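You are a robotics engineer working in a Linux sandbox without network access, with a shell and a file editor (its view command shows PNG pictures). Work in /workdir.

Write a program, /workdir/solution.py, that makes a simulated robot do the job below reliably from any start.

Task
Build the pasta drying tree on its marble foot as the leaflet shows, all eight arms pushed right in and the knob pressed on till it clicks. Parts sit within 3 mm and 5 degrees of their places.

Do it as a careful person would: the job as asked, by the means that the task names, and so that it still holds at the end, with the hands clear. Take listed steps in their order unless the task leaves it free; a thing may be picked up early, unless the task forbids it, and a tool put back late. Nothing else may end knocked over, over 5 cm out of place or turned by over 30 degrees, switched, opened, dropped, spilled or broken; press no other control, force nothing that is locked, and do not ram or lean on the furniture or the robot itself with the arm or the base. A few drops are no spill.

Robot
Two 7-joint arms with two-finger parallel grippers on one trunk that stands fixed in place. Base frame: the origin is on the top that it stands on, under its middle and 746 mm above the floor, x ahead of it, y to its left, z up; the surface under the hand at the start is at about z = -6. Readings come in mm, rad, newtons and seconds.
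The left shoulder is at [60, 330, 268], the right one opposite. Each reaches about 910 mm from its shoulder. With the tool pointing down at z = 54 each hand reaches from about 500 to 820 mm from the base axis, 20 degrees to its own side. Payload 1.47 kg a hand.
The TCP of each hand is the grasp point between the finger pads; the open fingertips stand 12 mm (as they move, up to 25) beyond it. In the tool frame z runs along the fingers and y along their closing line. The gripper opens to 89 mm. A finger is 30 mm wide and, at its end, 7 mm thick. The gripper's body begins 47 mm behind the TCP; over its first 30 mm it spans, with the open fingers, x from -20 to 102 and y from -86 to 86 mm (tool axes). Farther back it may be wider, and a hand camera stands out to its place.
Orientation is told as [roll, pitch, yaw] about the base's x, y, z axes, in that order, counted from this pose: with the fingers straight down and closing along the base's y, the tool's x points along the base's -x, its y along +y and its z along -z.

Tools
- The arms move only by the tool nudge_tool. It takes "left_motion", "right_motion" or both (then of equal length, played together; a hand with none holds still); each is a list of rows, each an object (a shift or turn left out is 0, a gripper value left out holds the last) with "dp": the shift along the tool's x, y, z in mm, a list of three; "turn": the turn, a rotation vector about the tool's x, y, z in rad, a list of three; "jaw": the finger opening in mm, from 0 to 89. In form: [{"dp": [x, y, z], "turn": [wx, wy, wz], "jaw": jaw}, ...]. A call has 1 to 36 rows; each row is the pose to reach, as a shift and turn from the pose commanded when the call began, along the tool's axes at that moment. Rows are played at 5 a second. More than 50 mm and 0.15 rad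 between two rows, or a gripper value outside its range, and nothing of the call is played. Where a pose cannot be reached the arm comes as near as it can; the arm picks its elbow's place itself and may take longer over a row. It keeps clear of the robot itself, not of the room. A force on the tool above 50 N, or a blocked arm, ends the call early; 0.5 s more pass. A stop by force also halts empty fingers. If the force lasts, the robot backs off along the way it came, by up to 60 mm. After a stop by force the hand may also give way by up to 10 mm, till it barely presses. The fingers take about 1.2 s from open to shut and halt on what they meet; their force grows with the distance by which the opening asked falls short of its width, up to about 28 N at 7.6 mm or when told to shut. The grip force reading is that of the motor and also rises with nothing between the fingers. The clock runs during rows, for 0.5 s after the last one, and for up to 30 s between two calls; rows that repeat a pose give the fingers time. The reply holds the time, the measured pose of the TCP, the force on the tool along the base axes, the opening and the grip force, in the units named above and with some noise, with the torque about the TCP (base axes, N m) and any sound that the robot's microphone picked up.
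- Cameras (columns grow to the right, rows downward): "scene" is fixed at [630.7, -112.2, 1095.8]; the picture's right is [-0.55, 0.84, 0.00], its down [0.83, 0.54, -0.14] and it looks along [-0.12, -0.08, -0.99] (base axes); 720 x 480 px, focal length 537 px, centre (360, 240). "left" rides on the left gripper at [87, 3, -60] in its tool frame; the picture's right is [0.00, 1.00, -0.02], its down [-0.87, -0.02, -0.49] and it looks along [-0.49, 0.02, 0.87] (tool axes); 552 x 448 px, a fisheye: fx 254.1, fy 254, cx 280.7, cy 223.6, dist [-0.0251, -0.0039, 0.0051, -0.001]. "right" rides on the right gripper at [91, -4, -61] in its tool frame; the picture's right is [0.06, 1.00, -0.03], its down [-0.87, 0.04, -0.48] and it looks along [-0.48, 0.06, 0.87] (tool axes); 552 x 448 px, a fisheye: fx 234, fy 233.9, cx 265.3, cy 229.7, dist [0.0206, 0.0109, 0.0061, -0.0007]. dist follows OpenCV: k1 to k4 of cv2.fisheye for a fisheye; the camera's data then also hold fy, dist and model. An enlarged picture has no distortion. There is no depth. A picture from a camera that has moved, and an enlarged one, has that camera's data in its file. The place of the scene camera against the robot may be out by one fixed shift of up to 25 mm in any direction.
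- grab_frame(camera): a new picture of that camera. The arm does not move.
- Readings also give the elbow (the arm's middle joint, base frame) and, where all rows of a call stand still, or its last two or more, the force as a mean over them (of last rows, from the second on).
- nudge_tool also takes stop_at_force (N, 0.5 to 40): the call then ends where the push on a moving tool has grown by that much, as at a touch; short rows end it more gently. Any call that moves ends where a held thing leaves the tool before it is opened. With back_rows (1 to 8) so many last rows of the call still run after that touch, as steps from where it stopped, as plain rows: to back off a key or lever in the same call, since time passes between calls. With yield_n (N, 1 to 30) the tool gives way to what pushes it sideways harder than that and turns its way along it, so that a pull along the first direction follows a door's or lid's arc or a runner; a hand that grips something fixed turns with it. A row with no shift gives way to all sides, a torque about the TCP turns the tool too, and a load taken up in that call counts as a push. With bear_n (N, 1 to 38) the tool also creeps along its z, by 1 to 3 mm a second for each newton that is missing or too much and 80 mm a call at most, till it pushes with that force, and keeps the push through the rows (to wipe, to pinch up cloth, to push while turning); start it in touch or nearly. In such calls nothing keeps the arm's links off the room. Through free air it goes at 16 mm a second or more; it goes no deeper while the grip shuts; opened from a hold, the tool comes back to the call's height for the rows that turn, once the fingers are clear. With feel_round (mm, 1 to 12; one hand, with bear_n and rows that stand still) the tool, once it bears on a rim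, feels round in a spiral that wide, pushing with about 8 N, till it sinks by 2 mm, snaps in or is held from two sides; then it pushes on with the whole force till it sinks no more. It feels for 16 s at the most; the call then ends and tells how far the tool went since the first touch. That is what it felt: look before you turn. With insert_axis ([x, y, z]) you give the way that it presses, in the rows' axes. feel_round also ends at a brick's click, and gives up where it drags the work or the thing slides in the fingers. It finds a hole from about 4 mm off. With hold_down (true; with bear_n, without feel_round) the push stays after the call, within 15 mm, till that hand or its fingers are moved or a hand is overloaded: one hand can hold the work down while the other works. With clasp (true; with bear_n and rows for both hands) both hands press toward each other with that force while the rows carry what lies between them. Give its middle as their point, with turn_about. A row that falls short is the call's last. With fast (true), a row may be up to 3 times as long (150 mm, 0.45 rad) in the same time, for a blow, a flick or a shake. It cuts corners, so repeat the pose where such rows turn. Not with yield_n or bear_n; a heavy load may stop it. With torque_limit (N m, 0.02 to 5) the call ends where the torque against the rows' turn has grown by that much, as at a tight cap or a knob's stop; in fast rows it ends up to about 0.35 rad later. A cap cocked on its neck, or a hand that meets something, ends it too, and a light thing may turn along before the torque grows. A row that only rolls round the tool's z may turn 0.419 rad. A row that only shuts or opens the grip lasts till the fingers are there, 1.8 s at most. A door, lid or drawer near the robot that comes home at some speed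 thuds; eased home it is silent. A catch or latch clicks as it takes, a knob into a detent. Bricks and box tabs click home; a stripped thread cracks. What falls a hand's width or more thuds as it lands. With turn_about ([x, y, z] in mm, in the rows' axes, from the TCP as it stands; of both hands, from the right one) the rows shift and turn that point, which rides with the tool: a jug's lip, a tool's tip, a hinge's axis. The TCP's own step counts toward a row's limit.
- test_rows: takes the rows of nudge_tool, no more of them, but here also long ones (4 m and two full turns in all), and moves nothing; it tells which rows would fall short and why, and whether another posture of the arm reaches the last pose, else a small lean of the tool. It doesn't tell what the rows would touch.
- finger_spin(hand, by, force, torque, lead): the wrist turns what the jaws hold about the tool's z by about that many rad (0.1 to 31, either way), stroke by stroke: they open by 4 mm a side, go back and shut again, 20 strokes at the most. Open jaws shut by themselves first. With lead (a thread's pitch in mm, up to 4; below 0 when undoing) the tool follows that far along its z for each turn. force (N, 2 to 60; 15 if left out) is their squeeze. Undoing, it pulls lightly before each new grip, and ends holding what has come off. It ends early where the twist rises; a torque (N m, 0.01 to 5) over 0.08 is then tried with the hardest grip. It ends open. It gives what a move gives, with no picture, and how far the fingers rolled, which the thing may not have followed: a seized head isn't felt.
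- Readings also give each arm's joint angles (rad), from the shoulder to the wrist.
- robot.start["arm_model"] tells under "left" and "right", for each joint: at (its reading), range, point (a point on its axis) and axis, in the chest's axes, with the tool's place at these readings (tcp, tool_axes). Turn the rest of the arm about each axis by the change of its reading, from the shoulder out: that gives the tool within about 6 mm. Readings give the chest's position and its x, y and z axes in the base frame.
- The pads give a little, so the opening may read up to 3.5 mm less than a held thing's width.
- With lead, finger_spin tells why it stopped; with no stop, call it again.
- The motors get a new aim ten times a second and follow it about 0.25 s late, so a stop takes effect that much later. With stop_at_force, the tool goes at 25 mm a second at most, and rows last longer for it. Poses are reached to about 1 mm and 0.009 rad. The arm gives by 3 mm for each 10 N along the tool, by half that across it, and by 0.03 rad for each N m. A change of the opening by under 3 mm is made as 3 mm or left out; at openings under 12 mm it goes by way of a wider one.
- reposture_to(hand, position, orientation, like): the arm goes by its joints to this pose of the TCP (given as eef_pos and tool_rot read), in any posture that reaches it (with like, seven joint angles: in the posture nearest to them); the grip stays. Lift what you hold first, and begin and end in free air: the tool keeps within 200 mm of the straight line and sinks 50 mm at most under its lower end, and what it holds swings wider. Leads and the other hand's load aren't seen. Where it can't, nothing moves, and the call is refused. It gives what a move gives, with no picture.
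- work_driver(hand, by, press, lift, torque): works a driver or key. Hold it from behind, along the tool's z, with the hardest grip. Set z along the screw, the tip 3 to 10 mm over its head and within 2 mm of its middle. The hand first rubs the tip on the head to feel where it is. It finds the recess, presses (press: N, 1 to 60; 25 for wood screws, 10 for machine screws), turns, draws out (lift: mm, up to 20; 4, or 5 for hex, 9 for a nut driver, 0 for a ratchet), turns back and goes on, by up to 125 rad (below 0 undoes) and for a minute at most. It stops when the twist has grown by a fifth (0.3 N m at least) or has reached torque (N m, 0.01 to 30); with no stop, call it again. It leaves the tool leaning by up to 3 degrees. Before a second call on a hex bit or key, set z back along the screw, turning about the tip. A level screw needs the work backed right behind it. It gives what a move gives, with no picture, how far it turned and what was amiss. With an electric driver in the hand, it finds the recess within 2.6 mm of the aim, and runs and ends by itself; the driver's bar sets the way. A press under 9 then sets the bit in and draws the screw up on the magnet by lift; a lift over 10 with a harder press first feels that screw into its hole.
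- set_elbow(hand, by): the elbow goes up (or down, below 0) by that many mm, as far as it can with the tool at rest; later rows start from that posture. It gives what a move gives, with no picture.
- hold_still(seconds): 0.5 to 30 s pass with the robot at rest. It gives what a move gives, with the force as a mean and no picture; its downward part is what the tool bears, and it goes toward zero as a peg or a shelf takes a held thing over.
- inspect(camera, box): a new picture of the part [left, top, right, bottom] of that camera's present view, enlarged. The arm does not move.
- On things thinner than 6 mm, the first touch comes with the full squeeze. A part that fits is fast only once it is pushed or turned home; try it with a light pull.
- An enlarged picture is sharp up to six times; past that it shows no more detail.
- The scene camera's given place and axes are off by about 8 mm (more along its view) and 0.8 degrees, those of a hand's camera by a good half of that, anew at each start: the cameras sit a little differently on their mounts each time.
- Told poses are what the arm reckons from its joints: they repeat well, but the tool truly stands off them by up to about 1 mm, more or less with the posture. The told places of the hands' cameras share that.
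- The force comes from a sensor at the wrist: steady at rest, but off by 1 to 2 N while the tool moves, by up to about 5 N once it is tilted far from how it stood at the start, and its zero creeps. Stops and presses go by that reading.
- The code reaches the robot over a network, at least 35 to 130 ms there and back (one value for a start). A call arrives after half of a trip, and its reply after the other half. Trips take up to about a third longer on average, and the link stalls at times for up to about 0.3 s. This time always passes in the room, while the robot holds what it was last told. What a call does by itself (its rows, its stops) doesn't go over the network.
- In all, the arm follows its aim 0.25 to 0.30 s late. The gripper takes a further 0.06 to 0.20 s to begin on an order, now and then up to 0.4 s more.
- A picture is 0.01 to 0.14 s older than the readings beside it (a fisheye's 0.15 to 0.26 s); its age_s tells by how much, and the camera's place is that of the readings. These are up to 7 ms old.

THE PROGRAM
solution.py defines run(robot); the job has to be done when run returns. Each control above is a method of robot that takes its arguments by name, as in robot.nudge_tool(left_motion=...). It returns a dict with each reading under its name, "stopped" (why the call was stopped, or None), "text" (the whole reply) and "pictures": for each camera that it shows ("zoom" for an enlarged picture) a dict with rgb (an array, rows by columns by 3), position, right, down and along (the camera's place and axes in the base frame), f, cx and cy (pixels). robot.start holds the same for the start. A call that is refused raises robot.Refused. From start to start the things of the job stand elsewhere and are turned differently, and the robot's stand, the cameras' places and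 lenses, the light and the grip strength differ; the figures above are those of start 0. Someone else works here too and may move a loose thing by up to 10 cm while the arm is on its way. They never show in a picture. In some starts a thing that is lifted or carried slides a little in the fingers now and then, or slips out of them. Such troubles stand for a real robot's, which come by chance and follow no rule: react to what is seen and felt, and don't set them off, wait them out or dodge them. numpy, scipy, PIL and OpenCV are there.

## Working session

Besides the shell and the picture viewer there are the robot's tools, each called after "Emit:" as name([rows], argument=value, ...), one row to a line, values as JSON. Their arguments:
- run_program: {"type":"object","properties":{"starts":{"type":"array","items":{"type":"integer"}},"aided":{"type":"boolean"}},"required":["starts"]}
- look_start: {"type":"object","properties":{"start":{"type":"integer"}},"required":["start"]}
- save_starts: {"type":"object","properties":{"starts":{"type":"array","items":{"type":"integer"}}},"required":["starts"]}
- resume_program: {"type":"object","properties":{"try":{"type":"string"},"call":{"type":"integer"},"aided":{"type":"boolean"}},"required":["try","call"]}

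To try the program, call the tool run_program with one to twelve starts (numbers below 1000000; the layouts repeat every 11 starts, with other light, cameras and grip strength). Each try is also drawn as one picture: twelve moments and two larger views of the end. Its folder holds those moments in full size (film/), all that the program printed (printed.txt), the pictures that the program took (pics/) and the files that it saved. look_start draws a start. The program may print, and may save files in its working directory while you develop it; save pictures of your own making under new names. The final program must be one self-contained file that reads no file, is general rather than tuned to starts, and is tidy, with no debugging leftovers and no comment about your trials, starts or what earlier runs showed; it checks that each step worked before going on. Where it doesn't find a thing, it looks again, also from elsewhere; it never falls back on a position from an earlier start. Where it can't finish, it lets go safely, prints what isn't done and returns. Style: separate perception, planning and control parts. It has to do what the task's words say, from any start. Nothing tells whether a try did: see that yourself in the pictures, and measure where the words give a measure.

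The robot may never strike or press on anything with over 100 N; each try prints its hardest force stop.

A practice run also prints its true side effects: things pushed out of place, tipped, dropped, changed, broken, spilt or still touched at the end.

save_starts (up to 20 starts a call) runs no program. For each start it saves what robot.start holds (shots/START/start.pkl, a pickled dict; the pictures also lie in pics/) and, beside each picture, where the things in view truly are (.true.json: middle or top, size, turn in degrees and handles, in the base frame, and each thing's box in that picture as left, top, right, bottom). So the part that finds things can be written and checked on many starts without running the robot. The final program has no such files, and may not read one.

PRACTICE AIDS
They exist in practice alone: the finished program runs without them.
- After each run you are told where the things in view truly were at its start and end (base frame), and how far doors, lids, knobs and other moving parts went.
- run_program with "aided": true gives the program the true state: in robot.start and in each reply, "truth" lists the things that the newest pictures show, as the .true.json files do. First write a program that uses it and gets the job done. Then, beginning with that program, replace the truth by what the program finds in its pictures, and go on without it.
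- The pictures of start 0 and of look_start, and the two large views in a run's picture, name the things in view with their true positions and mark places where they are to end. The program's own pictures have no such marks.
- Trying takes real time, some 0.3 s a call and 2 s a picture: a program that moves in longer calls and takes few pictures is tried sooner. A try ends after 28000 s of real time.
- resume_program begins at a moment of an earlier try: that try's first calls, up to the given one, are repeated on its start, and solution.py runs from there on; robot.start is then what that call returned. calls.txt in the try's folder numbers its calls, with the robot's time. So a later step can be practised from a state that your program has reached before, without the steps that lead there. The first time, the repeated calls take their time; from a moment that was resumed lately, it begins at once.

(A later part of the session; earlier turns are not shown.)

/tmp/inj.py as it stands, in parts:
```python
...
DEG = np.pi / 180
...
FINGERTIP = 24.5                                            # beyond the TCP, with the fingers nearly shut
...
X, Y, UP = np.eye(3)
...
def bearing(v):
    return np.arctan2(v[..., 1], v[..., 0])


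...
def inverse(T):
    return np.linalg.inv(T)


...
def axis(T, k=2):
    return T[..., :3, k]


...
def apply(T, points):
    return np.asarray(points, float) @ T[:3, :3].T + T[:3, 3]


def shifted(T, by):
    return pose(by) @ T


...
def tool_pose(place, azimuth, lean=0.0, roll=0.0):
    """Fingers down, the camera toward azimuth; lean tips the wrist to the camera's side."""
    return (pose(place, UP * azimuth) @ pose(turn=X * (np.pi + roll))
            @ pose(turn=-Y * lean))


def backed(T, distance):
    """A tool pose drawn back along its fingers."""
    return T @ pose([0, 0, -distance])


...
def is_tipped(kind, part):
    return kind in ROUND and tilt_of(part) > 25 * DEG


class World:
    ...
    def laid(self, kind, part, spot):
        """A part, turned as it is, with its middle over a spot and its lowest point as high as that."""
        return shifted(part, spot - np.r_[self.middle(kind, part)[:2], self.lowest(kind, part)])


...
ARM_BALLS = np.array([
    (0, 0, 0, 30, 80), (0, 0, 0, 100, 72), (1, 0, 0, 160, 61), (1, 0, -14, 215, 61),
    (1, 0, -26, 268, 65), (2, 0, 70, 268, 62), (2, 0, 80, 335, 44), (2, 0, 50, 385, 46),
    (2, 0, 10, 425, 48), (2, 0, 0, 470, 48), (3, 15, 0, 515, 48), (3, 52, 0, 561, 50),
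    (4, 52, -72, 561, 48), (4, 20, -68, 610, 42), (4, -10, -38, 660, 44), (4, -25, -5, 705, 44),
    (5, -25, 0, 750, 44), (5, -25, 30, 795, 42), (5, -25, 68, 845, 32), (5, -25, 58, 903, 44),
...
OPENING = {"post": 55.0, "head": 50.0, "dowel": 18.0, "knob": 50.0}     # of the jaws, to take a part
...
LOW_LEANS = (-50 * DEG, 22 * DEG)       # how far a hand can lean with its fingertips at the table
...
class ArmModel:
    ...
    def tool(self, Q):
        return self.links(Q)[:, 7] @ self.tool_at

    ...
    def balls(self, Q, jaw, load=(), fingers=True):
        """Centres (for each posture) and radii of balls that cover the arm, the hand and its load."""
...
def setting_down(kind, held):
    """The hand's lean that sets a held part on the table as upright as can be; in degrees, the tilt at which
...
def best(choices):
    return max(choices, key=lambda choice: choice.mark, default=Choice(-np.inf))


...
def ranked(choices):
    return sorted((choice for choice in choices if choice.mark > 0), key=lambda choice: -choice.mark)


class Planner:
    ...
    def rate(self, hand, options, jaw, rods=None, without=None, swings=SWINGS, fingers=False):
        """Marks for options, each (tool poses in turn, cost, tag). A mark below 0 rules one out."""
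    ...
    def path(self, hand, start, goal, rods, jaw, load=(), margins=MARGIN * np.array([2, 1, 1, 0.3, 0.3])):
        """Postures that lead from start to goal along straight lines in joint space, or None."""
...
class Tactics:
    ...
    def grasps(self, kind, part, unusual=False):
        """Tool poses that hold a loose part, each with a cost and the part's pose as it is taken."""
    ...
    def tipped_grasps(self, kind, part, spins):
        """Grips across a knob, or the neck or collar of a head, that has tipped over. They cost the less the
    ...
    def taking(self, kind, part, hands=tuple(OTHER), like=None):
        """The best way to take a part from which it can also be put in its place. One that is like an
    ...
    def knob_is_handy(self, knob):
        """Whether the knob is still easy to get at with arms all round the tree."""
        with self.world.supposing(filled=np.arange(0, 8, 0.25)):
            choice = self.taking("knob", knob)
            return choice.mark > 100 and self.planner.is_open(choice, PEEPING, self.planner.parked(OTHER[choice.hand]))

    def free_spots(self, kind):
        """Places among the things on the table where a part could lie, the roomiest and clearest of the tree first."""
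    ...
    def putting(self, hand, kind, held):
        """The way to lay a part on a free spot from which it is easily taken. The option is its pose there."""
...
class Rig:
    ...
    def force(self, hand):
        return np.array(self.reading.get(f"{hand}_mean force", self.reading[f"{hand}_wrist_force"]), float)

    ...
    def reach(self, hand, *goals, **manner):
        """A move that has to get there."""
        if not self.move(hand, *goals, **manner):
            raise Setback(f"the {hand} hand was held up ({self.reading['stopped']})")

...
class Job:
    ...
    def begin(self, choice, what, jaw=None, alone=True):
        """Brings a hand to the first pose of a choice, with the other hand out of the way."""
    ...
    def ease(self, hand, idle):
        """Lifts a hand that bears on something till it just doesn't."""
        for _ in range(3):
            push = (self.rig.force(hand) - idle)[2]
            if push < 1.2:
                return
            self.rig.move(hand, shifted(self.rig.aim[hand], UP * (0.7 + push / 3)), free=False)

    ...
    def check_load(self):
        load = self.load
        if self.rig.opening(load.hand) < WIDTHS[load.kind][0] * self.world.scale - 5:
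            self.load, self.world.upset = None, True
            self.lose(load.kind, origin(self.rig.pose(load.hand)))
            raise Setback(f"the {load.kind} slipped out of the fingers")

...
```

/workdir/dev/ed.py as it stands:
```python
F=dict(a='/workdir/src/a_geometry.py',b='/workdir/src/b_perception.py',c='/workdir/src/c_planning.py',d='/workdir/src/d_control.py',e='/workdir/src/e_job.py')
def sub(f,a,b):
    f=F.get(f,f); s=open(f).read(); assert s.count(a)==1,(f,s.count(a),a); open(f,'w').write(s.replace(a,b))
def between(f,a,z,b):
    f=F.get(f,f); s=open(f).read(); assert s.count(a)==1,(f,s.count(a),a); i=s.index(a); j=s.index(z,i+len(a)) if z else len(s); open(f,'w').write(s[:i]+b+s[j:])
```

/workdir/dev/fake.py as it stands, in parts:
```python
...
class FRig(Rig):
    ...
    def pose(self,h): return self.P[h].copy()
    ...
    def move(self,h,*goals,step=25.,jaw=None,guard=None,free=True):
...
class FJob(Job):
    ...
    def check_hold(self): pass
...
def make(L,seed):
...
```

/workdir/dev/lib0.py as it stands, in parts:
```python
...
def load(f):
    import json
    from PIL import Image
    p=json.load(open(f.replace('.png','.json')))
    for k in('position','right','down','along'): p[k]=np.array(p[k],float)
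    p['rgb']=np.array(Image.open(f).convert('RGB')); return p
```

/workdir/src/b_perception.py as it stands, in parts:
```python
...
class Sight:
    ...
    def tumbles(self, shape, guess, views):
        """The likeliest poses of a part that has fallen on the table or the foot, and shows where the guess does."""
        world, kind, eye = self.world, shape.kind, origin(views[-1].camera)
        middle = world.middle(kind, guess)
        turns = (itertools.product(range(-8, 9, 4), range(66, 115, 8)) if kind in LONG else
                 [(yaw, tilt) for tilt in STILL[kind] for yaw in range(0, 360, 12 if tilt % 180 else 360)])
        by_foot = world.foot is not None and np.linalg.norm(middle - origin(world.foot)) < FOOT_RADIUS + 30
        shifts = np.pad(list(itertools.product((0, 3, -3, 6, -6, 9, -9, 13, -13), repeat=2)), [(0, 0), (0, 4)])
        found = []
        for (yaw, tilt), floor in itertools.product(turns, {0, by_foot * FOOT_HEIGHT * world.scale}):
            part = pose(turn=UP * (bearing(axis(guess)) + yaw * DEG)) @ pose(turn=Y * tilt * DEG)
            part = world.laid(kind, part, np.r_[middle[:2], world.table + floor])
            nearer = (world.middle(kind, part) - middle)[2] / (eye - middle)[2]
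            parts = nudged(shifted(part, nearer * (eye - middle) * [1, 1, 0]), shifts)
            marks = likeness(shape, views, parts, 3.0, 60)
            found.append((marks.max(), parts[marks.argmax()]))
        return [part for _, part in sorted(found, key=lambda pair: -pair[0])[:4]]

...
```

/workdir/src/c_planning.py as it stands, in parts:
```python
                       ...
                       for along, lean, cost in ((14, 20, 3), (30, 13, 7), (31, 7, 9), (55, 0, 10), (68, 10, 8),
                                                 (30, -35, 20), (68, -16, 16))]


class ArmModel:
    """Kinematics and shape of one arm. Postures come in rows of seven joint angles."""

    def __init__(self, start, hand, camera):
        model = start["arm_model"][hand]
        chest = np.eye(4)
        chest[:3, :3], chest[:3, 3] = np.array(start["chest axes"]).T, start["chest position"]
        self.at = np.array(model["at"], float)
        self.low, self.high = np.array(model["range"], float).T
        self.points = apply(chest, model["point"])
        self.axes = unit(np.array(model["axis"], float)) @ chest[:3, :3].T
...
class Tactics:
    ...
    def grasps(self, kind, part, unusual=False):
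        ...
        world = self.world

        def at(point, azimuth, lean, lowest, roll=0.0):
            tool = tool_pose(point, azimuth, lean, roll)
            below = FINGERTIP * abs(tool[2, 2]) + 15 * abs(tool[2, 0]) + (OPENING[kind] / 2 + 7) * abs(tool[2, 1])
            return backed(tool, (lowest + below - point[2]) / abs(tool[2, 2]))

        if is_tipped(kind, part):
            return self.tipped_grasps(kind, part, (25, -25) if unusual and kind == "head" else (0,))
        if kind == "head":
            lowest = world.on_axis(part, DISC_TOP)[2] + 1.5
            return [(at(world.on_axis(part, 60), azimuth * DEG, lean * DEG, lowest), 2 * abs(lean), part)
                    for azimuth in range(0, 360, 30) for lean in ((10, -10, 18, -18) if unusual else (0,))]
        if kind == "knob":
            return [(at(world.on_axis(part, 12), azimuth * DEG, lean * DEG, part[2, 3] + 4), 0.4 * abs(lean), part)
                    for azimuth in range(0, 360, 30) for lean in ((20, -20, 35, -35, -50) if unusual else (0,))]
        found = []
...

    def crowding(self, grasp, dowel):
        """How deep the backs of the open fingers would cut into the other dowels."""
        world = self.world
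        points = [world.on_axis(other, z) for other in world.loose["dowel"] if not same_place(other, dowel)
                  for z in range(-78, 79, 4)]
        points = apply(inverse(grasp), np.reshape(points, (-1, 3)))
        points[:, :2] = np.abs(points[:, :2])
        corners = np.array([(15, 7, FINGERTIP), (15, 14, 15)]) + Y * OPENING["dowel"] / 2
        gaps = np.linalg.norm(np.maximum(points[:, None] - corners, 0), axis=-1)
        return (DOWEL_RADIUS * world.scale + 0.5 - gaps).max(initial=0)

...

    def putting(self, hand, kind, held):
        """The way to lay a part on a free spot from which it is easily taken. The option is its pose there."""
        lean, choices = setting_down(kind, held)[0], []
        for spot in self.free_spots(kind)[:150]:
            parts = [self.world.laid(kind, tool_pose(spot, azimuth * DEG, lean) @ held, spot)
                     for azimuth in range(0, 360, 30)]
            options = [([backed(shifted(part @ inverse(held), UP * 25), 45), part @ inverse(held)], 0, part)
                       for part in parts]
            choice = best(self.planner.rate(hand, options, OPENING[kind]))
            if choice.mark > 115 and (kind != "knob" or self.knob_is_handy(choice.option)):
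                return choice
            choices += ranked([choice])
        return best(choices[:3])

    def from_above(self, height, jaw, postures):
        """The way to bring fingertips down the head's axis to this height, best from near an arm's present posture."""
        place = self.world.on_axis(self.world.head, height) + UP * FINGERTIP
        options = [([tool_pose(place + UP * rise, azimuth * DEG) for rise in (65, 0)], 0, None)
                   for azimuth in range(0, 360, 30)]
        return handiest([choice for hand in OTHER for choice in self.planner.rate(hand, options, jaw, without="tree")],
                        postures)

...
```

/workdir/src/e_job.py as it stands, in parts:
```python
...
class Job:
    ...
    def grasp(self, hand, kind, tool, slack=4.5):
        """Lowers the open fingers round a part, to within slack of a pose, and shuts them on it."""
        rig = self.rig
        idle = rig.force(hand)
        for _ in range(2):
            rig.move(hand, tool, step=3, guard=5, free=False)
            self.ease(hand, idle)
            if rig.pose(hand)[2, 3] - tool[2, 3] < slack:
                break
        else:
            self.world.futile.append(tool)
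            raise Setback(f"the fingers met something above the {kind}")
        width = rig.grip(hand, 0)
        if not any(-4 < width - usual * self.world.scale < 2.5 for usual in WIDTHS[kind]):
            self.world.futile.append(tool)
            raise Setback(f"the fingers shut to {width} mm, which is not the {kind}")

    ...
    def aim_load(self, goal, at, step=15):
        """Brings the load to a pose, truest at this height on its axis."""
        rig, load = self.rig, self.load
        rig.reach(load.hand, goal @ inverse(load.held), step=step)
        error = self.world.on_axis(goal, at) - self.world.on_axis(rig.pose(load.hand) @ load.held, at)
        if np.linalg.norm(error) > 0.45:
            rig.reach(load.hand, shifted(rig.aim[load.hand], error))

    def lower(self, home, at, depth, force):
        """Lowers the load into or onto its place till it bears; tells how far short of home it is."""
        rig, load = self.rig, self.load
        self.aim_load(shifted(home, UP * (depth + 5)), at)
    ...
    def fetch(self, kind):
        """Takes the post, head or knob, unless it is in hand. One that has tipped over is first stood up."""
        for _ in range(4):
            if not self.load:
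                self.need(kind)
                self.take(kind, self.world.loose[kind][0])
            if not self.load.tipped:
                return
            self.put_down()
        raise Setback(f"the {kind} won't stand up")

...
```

```bash
cd /workdir && export OMP_NUM_THREADS=1 OPENBLAS_NUM_THREADS=1 && cat > /tmp/k1.py <<'E'
exec(open('/workdir/dev/fake.py').read().split("if __name__=='__main__':\n  for")[0])
job=make(2,0); w=job.world; T=job.tactics; arm=job.arms['left']
def low(tool):
    Q=job.planner.rest['left'][None]; c,r=arm.balls(Q,50,fingers=False); n=len(ARM_BALLS)
    c=apply(tool@inverse(arm.tool(Q)[0]),c[0,n-1:]); h=c[:,2]-r[n-1:]-w.table
    return '%.0f(%d) tip %.0f'%(h.min(),h.argmin()-1,apply(tool,[(15,0,24.5),(-15,0,24.5)])[:,2].min()-w.table)
for kind,tilt in(('knob',90),('knob',132),('head',90)):
    part=w.laid(kind,pose(turn=Y*tilt*DEG),np.array([400,200,w.table]))
    for g,c,p in T.grasps(kind,part):
        held=inverse(g)@p; lean,still,rock=setting_down(kind,held)
        q=w.laid(kind,tool_pose([0,0,0],0,lean)@held,np.array([0,0,w.table]))
        if still<tilt or abs(g[2,0])<.3: print(kind,tilt,'take %.0f'%np.degrees(np.arcsin(-g[2,0])),low(g),'| put %.0f'%(lean/DEG),still,'%.0f'%rock,low(q@inverse(held)),'cost %.0f'%c)
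E
python3 /tmp/k1.py
```

```text
knob 90 take -14 38(8) tip 3 | put -14 90 0 38(8) tip 3 cost 32
knob 90 take -2 36(8) tip 3 | put -2 90 0 36(8) tip 3 cost 30
knob 90 take 10 37(8) tip 3 | put 10 90 0 37(8) tip 3 cost 31
knob 90 take 22 38(8) tip 3 | put -50 0 18 23(8) tip -4 cost 9
knob 90 take -50 29(8) tip 3 | put 22 0 18 34(8) tip -0 cost 13
knob 90 take -14 38(8) tip 3 | put -14 90 0 38(8) tip 3 cost 32
knob 90 take -2 36(8) tip 3 | put -2 90 0 36(8) tip 3 cost 30
knob 90 take 10 37(8) tip 3 | put 10 90 0 37(8) tip 3 cost 31
knob 132 take -26 37(8) tip 3 | put -50 90 18 26(8) tip -0 cost 40
knob 132 take -14 38(8) tip 3 | put -50 90 6 23(8) tip -3 cost 34
knob 132 take -2 36(8) tip 3 | put -44 90 0 23(8) tip -6 cost 30
knob 132 take 10 37(8) tip 3 | put -32 90 0 30(8) tip -3 cost 31
knob 132 take 22 38(8) tip 3 | put -20 90 0 35(8) tip 0 cost 33
knob 132 take -50 29(8) tip 3 | put -8 90 0 39(8) tip 5 cost 37
knob 132 take -38 34(8) tip 3 | put 4 90 0 39(8) tip 5 cost 35
knob 132 take -26 37(8) tip 3 | put 16 90 0 36(8) tip 1 cost 34
knob 132 take -14 38(8) tip 3 | put 22 90 6 34(8) tip -0 cost 34
knob 132 take -2 36(8) tip 3 | put 22 90 18 33(8) tip -2 cost 36
knob 132 take 10 37(8) tip 3 | put 10 132 0 37(8) tip 3 cost 45
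head 90 take 10 59(8) tip 24 | put -29 51 0 73(8) tip 39 cost 28
head 90 take 22 57(8) tip 22 | put -17 51 0 77(8) tip 42 cost 26
head 90 take -50 46(8) tip 19 | put -11 51 0 78(8) tip 43 cost 23
head 90 take -38 51(8) tip 20 | put 1 51 0 79(8) tip 46 cost 24
head 90 take -26 56(8) tip 21 | put 13 51 0 78(8) tip 43 cost 26
head 90 take -14 58(8) tip 24 | put 22 51 3 75(8) tip 40 cost 29
head 90 take -2 59(8) tip 26 | put -2 90 0 59(8) tip 26 cost 42
```

```bash
cd /workdir && export OMP_NUM_THREADS=1 OPENBLAS_NUM_THREADS=1 && cat > /tmp/e3.py <<'E'
import sys; sys.path.insert(0,'dev')
from ed import *
sub('c','''self.tipped_grasps(kind, part, (25, -25) if unusual and kind == "head" else (0,))''','''self.tipped_grasps(kind, part, UNUSUAL_SPINS[kind] if unusual else [0])''')
sub('c','''

class ArmModel:''','''
UNUSUAL_SPINS = {"head": (25, -25, 45, -45), "knob": (25, -25, 55, -55, 90)}     # of a grip on a part that has tipped


class ArmModel:''')
sub('c','''(68, -16, 16))]

UNUSUAL''','''(68, -16, 16))]
UNUSUAL''')
between('c','''        found = []
        for spin, side, lean in''','''    def crowding''','''        face, found = pose(place, UP * bearing(axis(part))) @ pose(turn=Y * facing), []
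        for side, lean in itertools.product((1, -1), np.linspace(*LOW_LEANS, 7)):
            slant = side * lean - facing
            tip = [-11 * np.sin(slant), 0, 15 * abs(np.sin(slant))]
            grip = backed(tool_pose(tip, bearing(side * X), side * slant), FINGERTIP)
            held = inverse(face @ grip) @ part
            _, still, rocking = setting_down(kind, held)
            for spin in spins if abs(slant) < most else ():
                grasp = face @ pose(turn=UP * spin * DEG) @ grip
                found.append((grasp, (still + rocking + abs(spin)) / 3 + 8 * abs(slant), grasp @ held))
        return found

''')
between('c','''    def putting(self''','''    def from_above''','''    def putting(self, hand, kind, held):
        """The way to lay a part on a free spot from which it is easily taken. The option is its pose there."""
        lean, choices = setting_down(kind, held)[0], []
        for spot in self.free_spots(kind)[:150]:
            options = []
            for azimuth in range(0, 360, 30):
                part = self.world.laid(kind, tool_pose(spot, azimuth * DEG, lean) @ held, spot)
                tips = apply(part @ inverse(held), [(15, 0, FINGERTIP), (-15, 0, FINGERTIP)])
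                tool = shifted(part @ inverse(held), UP * max(0, spot[2] + 3 - tips[:, 2].min()))
                options.append(([backed(shifted(tool, UP * 25), 45), tool], 0, part))
            ways = ranked(self.planner.rate(hand, options, OPENING[kind]))
            if ways and is_tipped(kind, ways[0].option):
                return max(ways, key=lambda way: way.mark / 3 + self.taking(kind, way.option).mark)
            if ways and ways[0].mark > 115 and (kind != "knob" or self.knob_is_handy(ways[0].option)):
                return ways[0]
            choices += ways[:1]
        return best(choices[:3])

''')
between('e','''        rig, load = self.rig, self.load
        choice = self.tactics.putting''','''        self.ease(hand, idle)
        self.world.loose''','''        rig, load = self.rig, self.load
        self.check_hold()
        choice = self.tactics.putting(load.hand, load.kind, load.held)
        hand = self.begin(choice, f"put the {load.kind} down")
        rig.reach(hand, shifted(choice.poses[1], UP * 12), step=15)
        self.check_load()
        idle = rig.force(hand)
        rig.move(hand, shifted(choice.poses[1], -UP * 4), step=2, guard=3, free=False)
''')
sub('e','''        for _ in range(4):
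            if not self.load:''','''        for _ in range(6):
            if not self.load:''')
E
python3 /tmp/e3.py; (timeout 550 python3 dev/fake_tip.py head 0 1 4 5 8 10 > /tmp/a.txt 2>&1 & timeout 550 python3 dev/fake_tip.py knob 0 1 2 3 4 5 6 7 8 9 10 > /tmp/b.txt 2>&1; wait); cat /tmp/a.txt /tmp/b.txt
```

```text
head 0 r212 [51, 0] ok 0s | r245 [90, 50, 0] ok 0s | r140 [144, 96, 50, 0] ok 1s
head 1 r196 [51, 3] ok 0s | r173 [90, 90, 51, 0] ok 1s | r188 [144, 95, 54, 0] ok 0s
head 4 r252 [51] no hand can take the head 0s | r257 [90, 50, 0] ok 1s | r209 [144, 90, 50, 0] ok 1s
head 5 r234 [51, 0] ok 0s | r230 [90] no hand can take the head 0s | r160 [144, 90, 51, 0] ok 1s
head 8 r172 [51, 0] ok 0s | r151 [90, 90, 50, 0] ok 1s | r184 [144, 144, 90, 50, 0] ok 4s
head 10 r254 [51, 0] ok 0s | r149 [90, 51, 2] ok 0s | r165 [144, 90, 54, 2] ok 1s
knob 0 r212 [90, 18] ok 0s | r245 [132] no hand can take the knob 0s | r140 [180, 108, 18] ok 4s
knob 1 r196 [90, 18] ok 1s | r173 [132, 90, 18] ok 1s | r188 [180, 108, 18] ok 4s
knob 2 r164 [90, 90, 89, 18] ok 5s | r246 [132, 90, 18] ok 2s | r240 [180, 108, 18] ok 1s
knob 3 r141 [90] no hand can take the knob 0s | r162 [132] no hand can take the knob 0s | r133 [180, 108, 89, 90, 90, 90, 90] the knob won't stand up 6s
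knob 4 r252 [90] no hand can take the knob 0s | r257 [132, 90, 90, 18] ok 15s | r209 [180, 108, 90, 89, 90, 90, 90] the knob won't stand up 7s
knob 5 r234 [90, 17] ok 0s | r230 [132, 107, 18] ok 1s | r160 [180, 108, 18] ok 2s
knob 6 r199 [90, 18] ok 2s | r203 [132, 107, 18] ok 1s | r258 [180, 143, 90, 18] ok 2s
knob 7 r211 [90, 18] ok 0s | r230 [132, 90, 18] ok 3s | r166 [180, 108, 18] ok 4s
knob 8 r172 [90] no hand can take the knob 0s | r151 [132] no hand can take the knob 0s | r184 [180, 108, 90, 90, 90, 90, 90] the knob won't stand up 7s
knob 9 r243 [90, 90, 18] ok 3s | r237 [132, 90, 18] ok 5s | r210 [180, 108, 17] ok 1s
knob 10 r254 [90, 18] ok 2s | r149 [132] no hand can take the knob 0s | r165 [180, 108, 90, 90, 90, 90, 90] the knob won't stand up 3s
```

```bash
cd /workdir && ls && wc -l src/*.py && cat build.sh fake.sh
```

```text
__pycache__
build.sh
dev
fake.sh
pics
rep.sh
runs
sheet.py
shots
solution.py
src
src_036
src_bak1
start0
tools_truth.py
   186 src/a_geometry.py
   475 src/b_perception.py
   767 src/c_planning.py
   125 src/d_control.py
   718 src/e_job.py
  2271 total
#!/bin/bash
# build.sh final | dev [STEPS] | stub [STEPS]
cd /workdir
cat src/a_geometry.py src/b_perception.py src/c_planning.py src/d_control.py src/e_job.py > solution.py
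if [ "$1" != final ]; then echo "VERBOSE=True; STEPS=${2:-99}; TRIES=${3:-5}" >> solution.py; cat dev/shim.py >> solution.py; fi
if [ "$1" = stub ]; then cat dev/stub.py >> solution.py; fi
if [ "$1" = dev ]; then cat dev/spy.py >> solution.py; fi
python3 -m py_compile solution.py && wc -l solution.py
#!/bin/bash
export OMP_NUM_THREADS=1 OPENBLAS_NUM_THREADS=1; cd /workdir
(timeout 560 python3 dev/fake.py "$1" 0 1 2 3 4 > /tmp/f1.txt 2>&1 & timeout 560 python3 dev/fake.py "$1" 5 6 7 8 9 10 > /tmp/f2.txt 2>&1; wait)
cat /tmp/f1.txt /tmp/f2.txt | wc -l; cat /tmp/f1.txt /tmp/f2.txt | grep -v "worst ([0-9][0-9],.*\[\]$" | cut -c1-330
```

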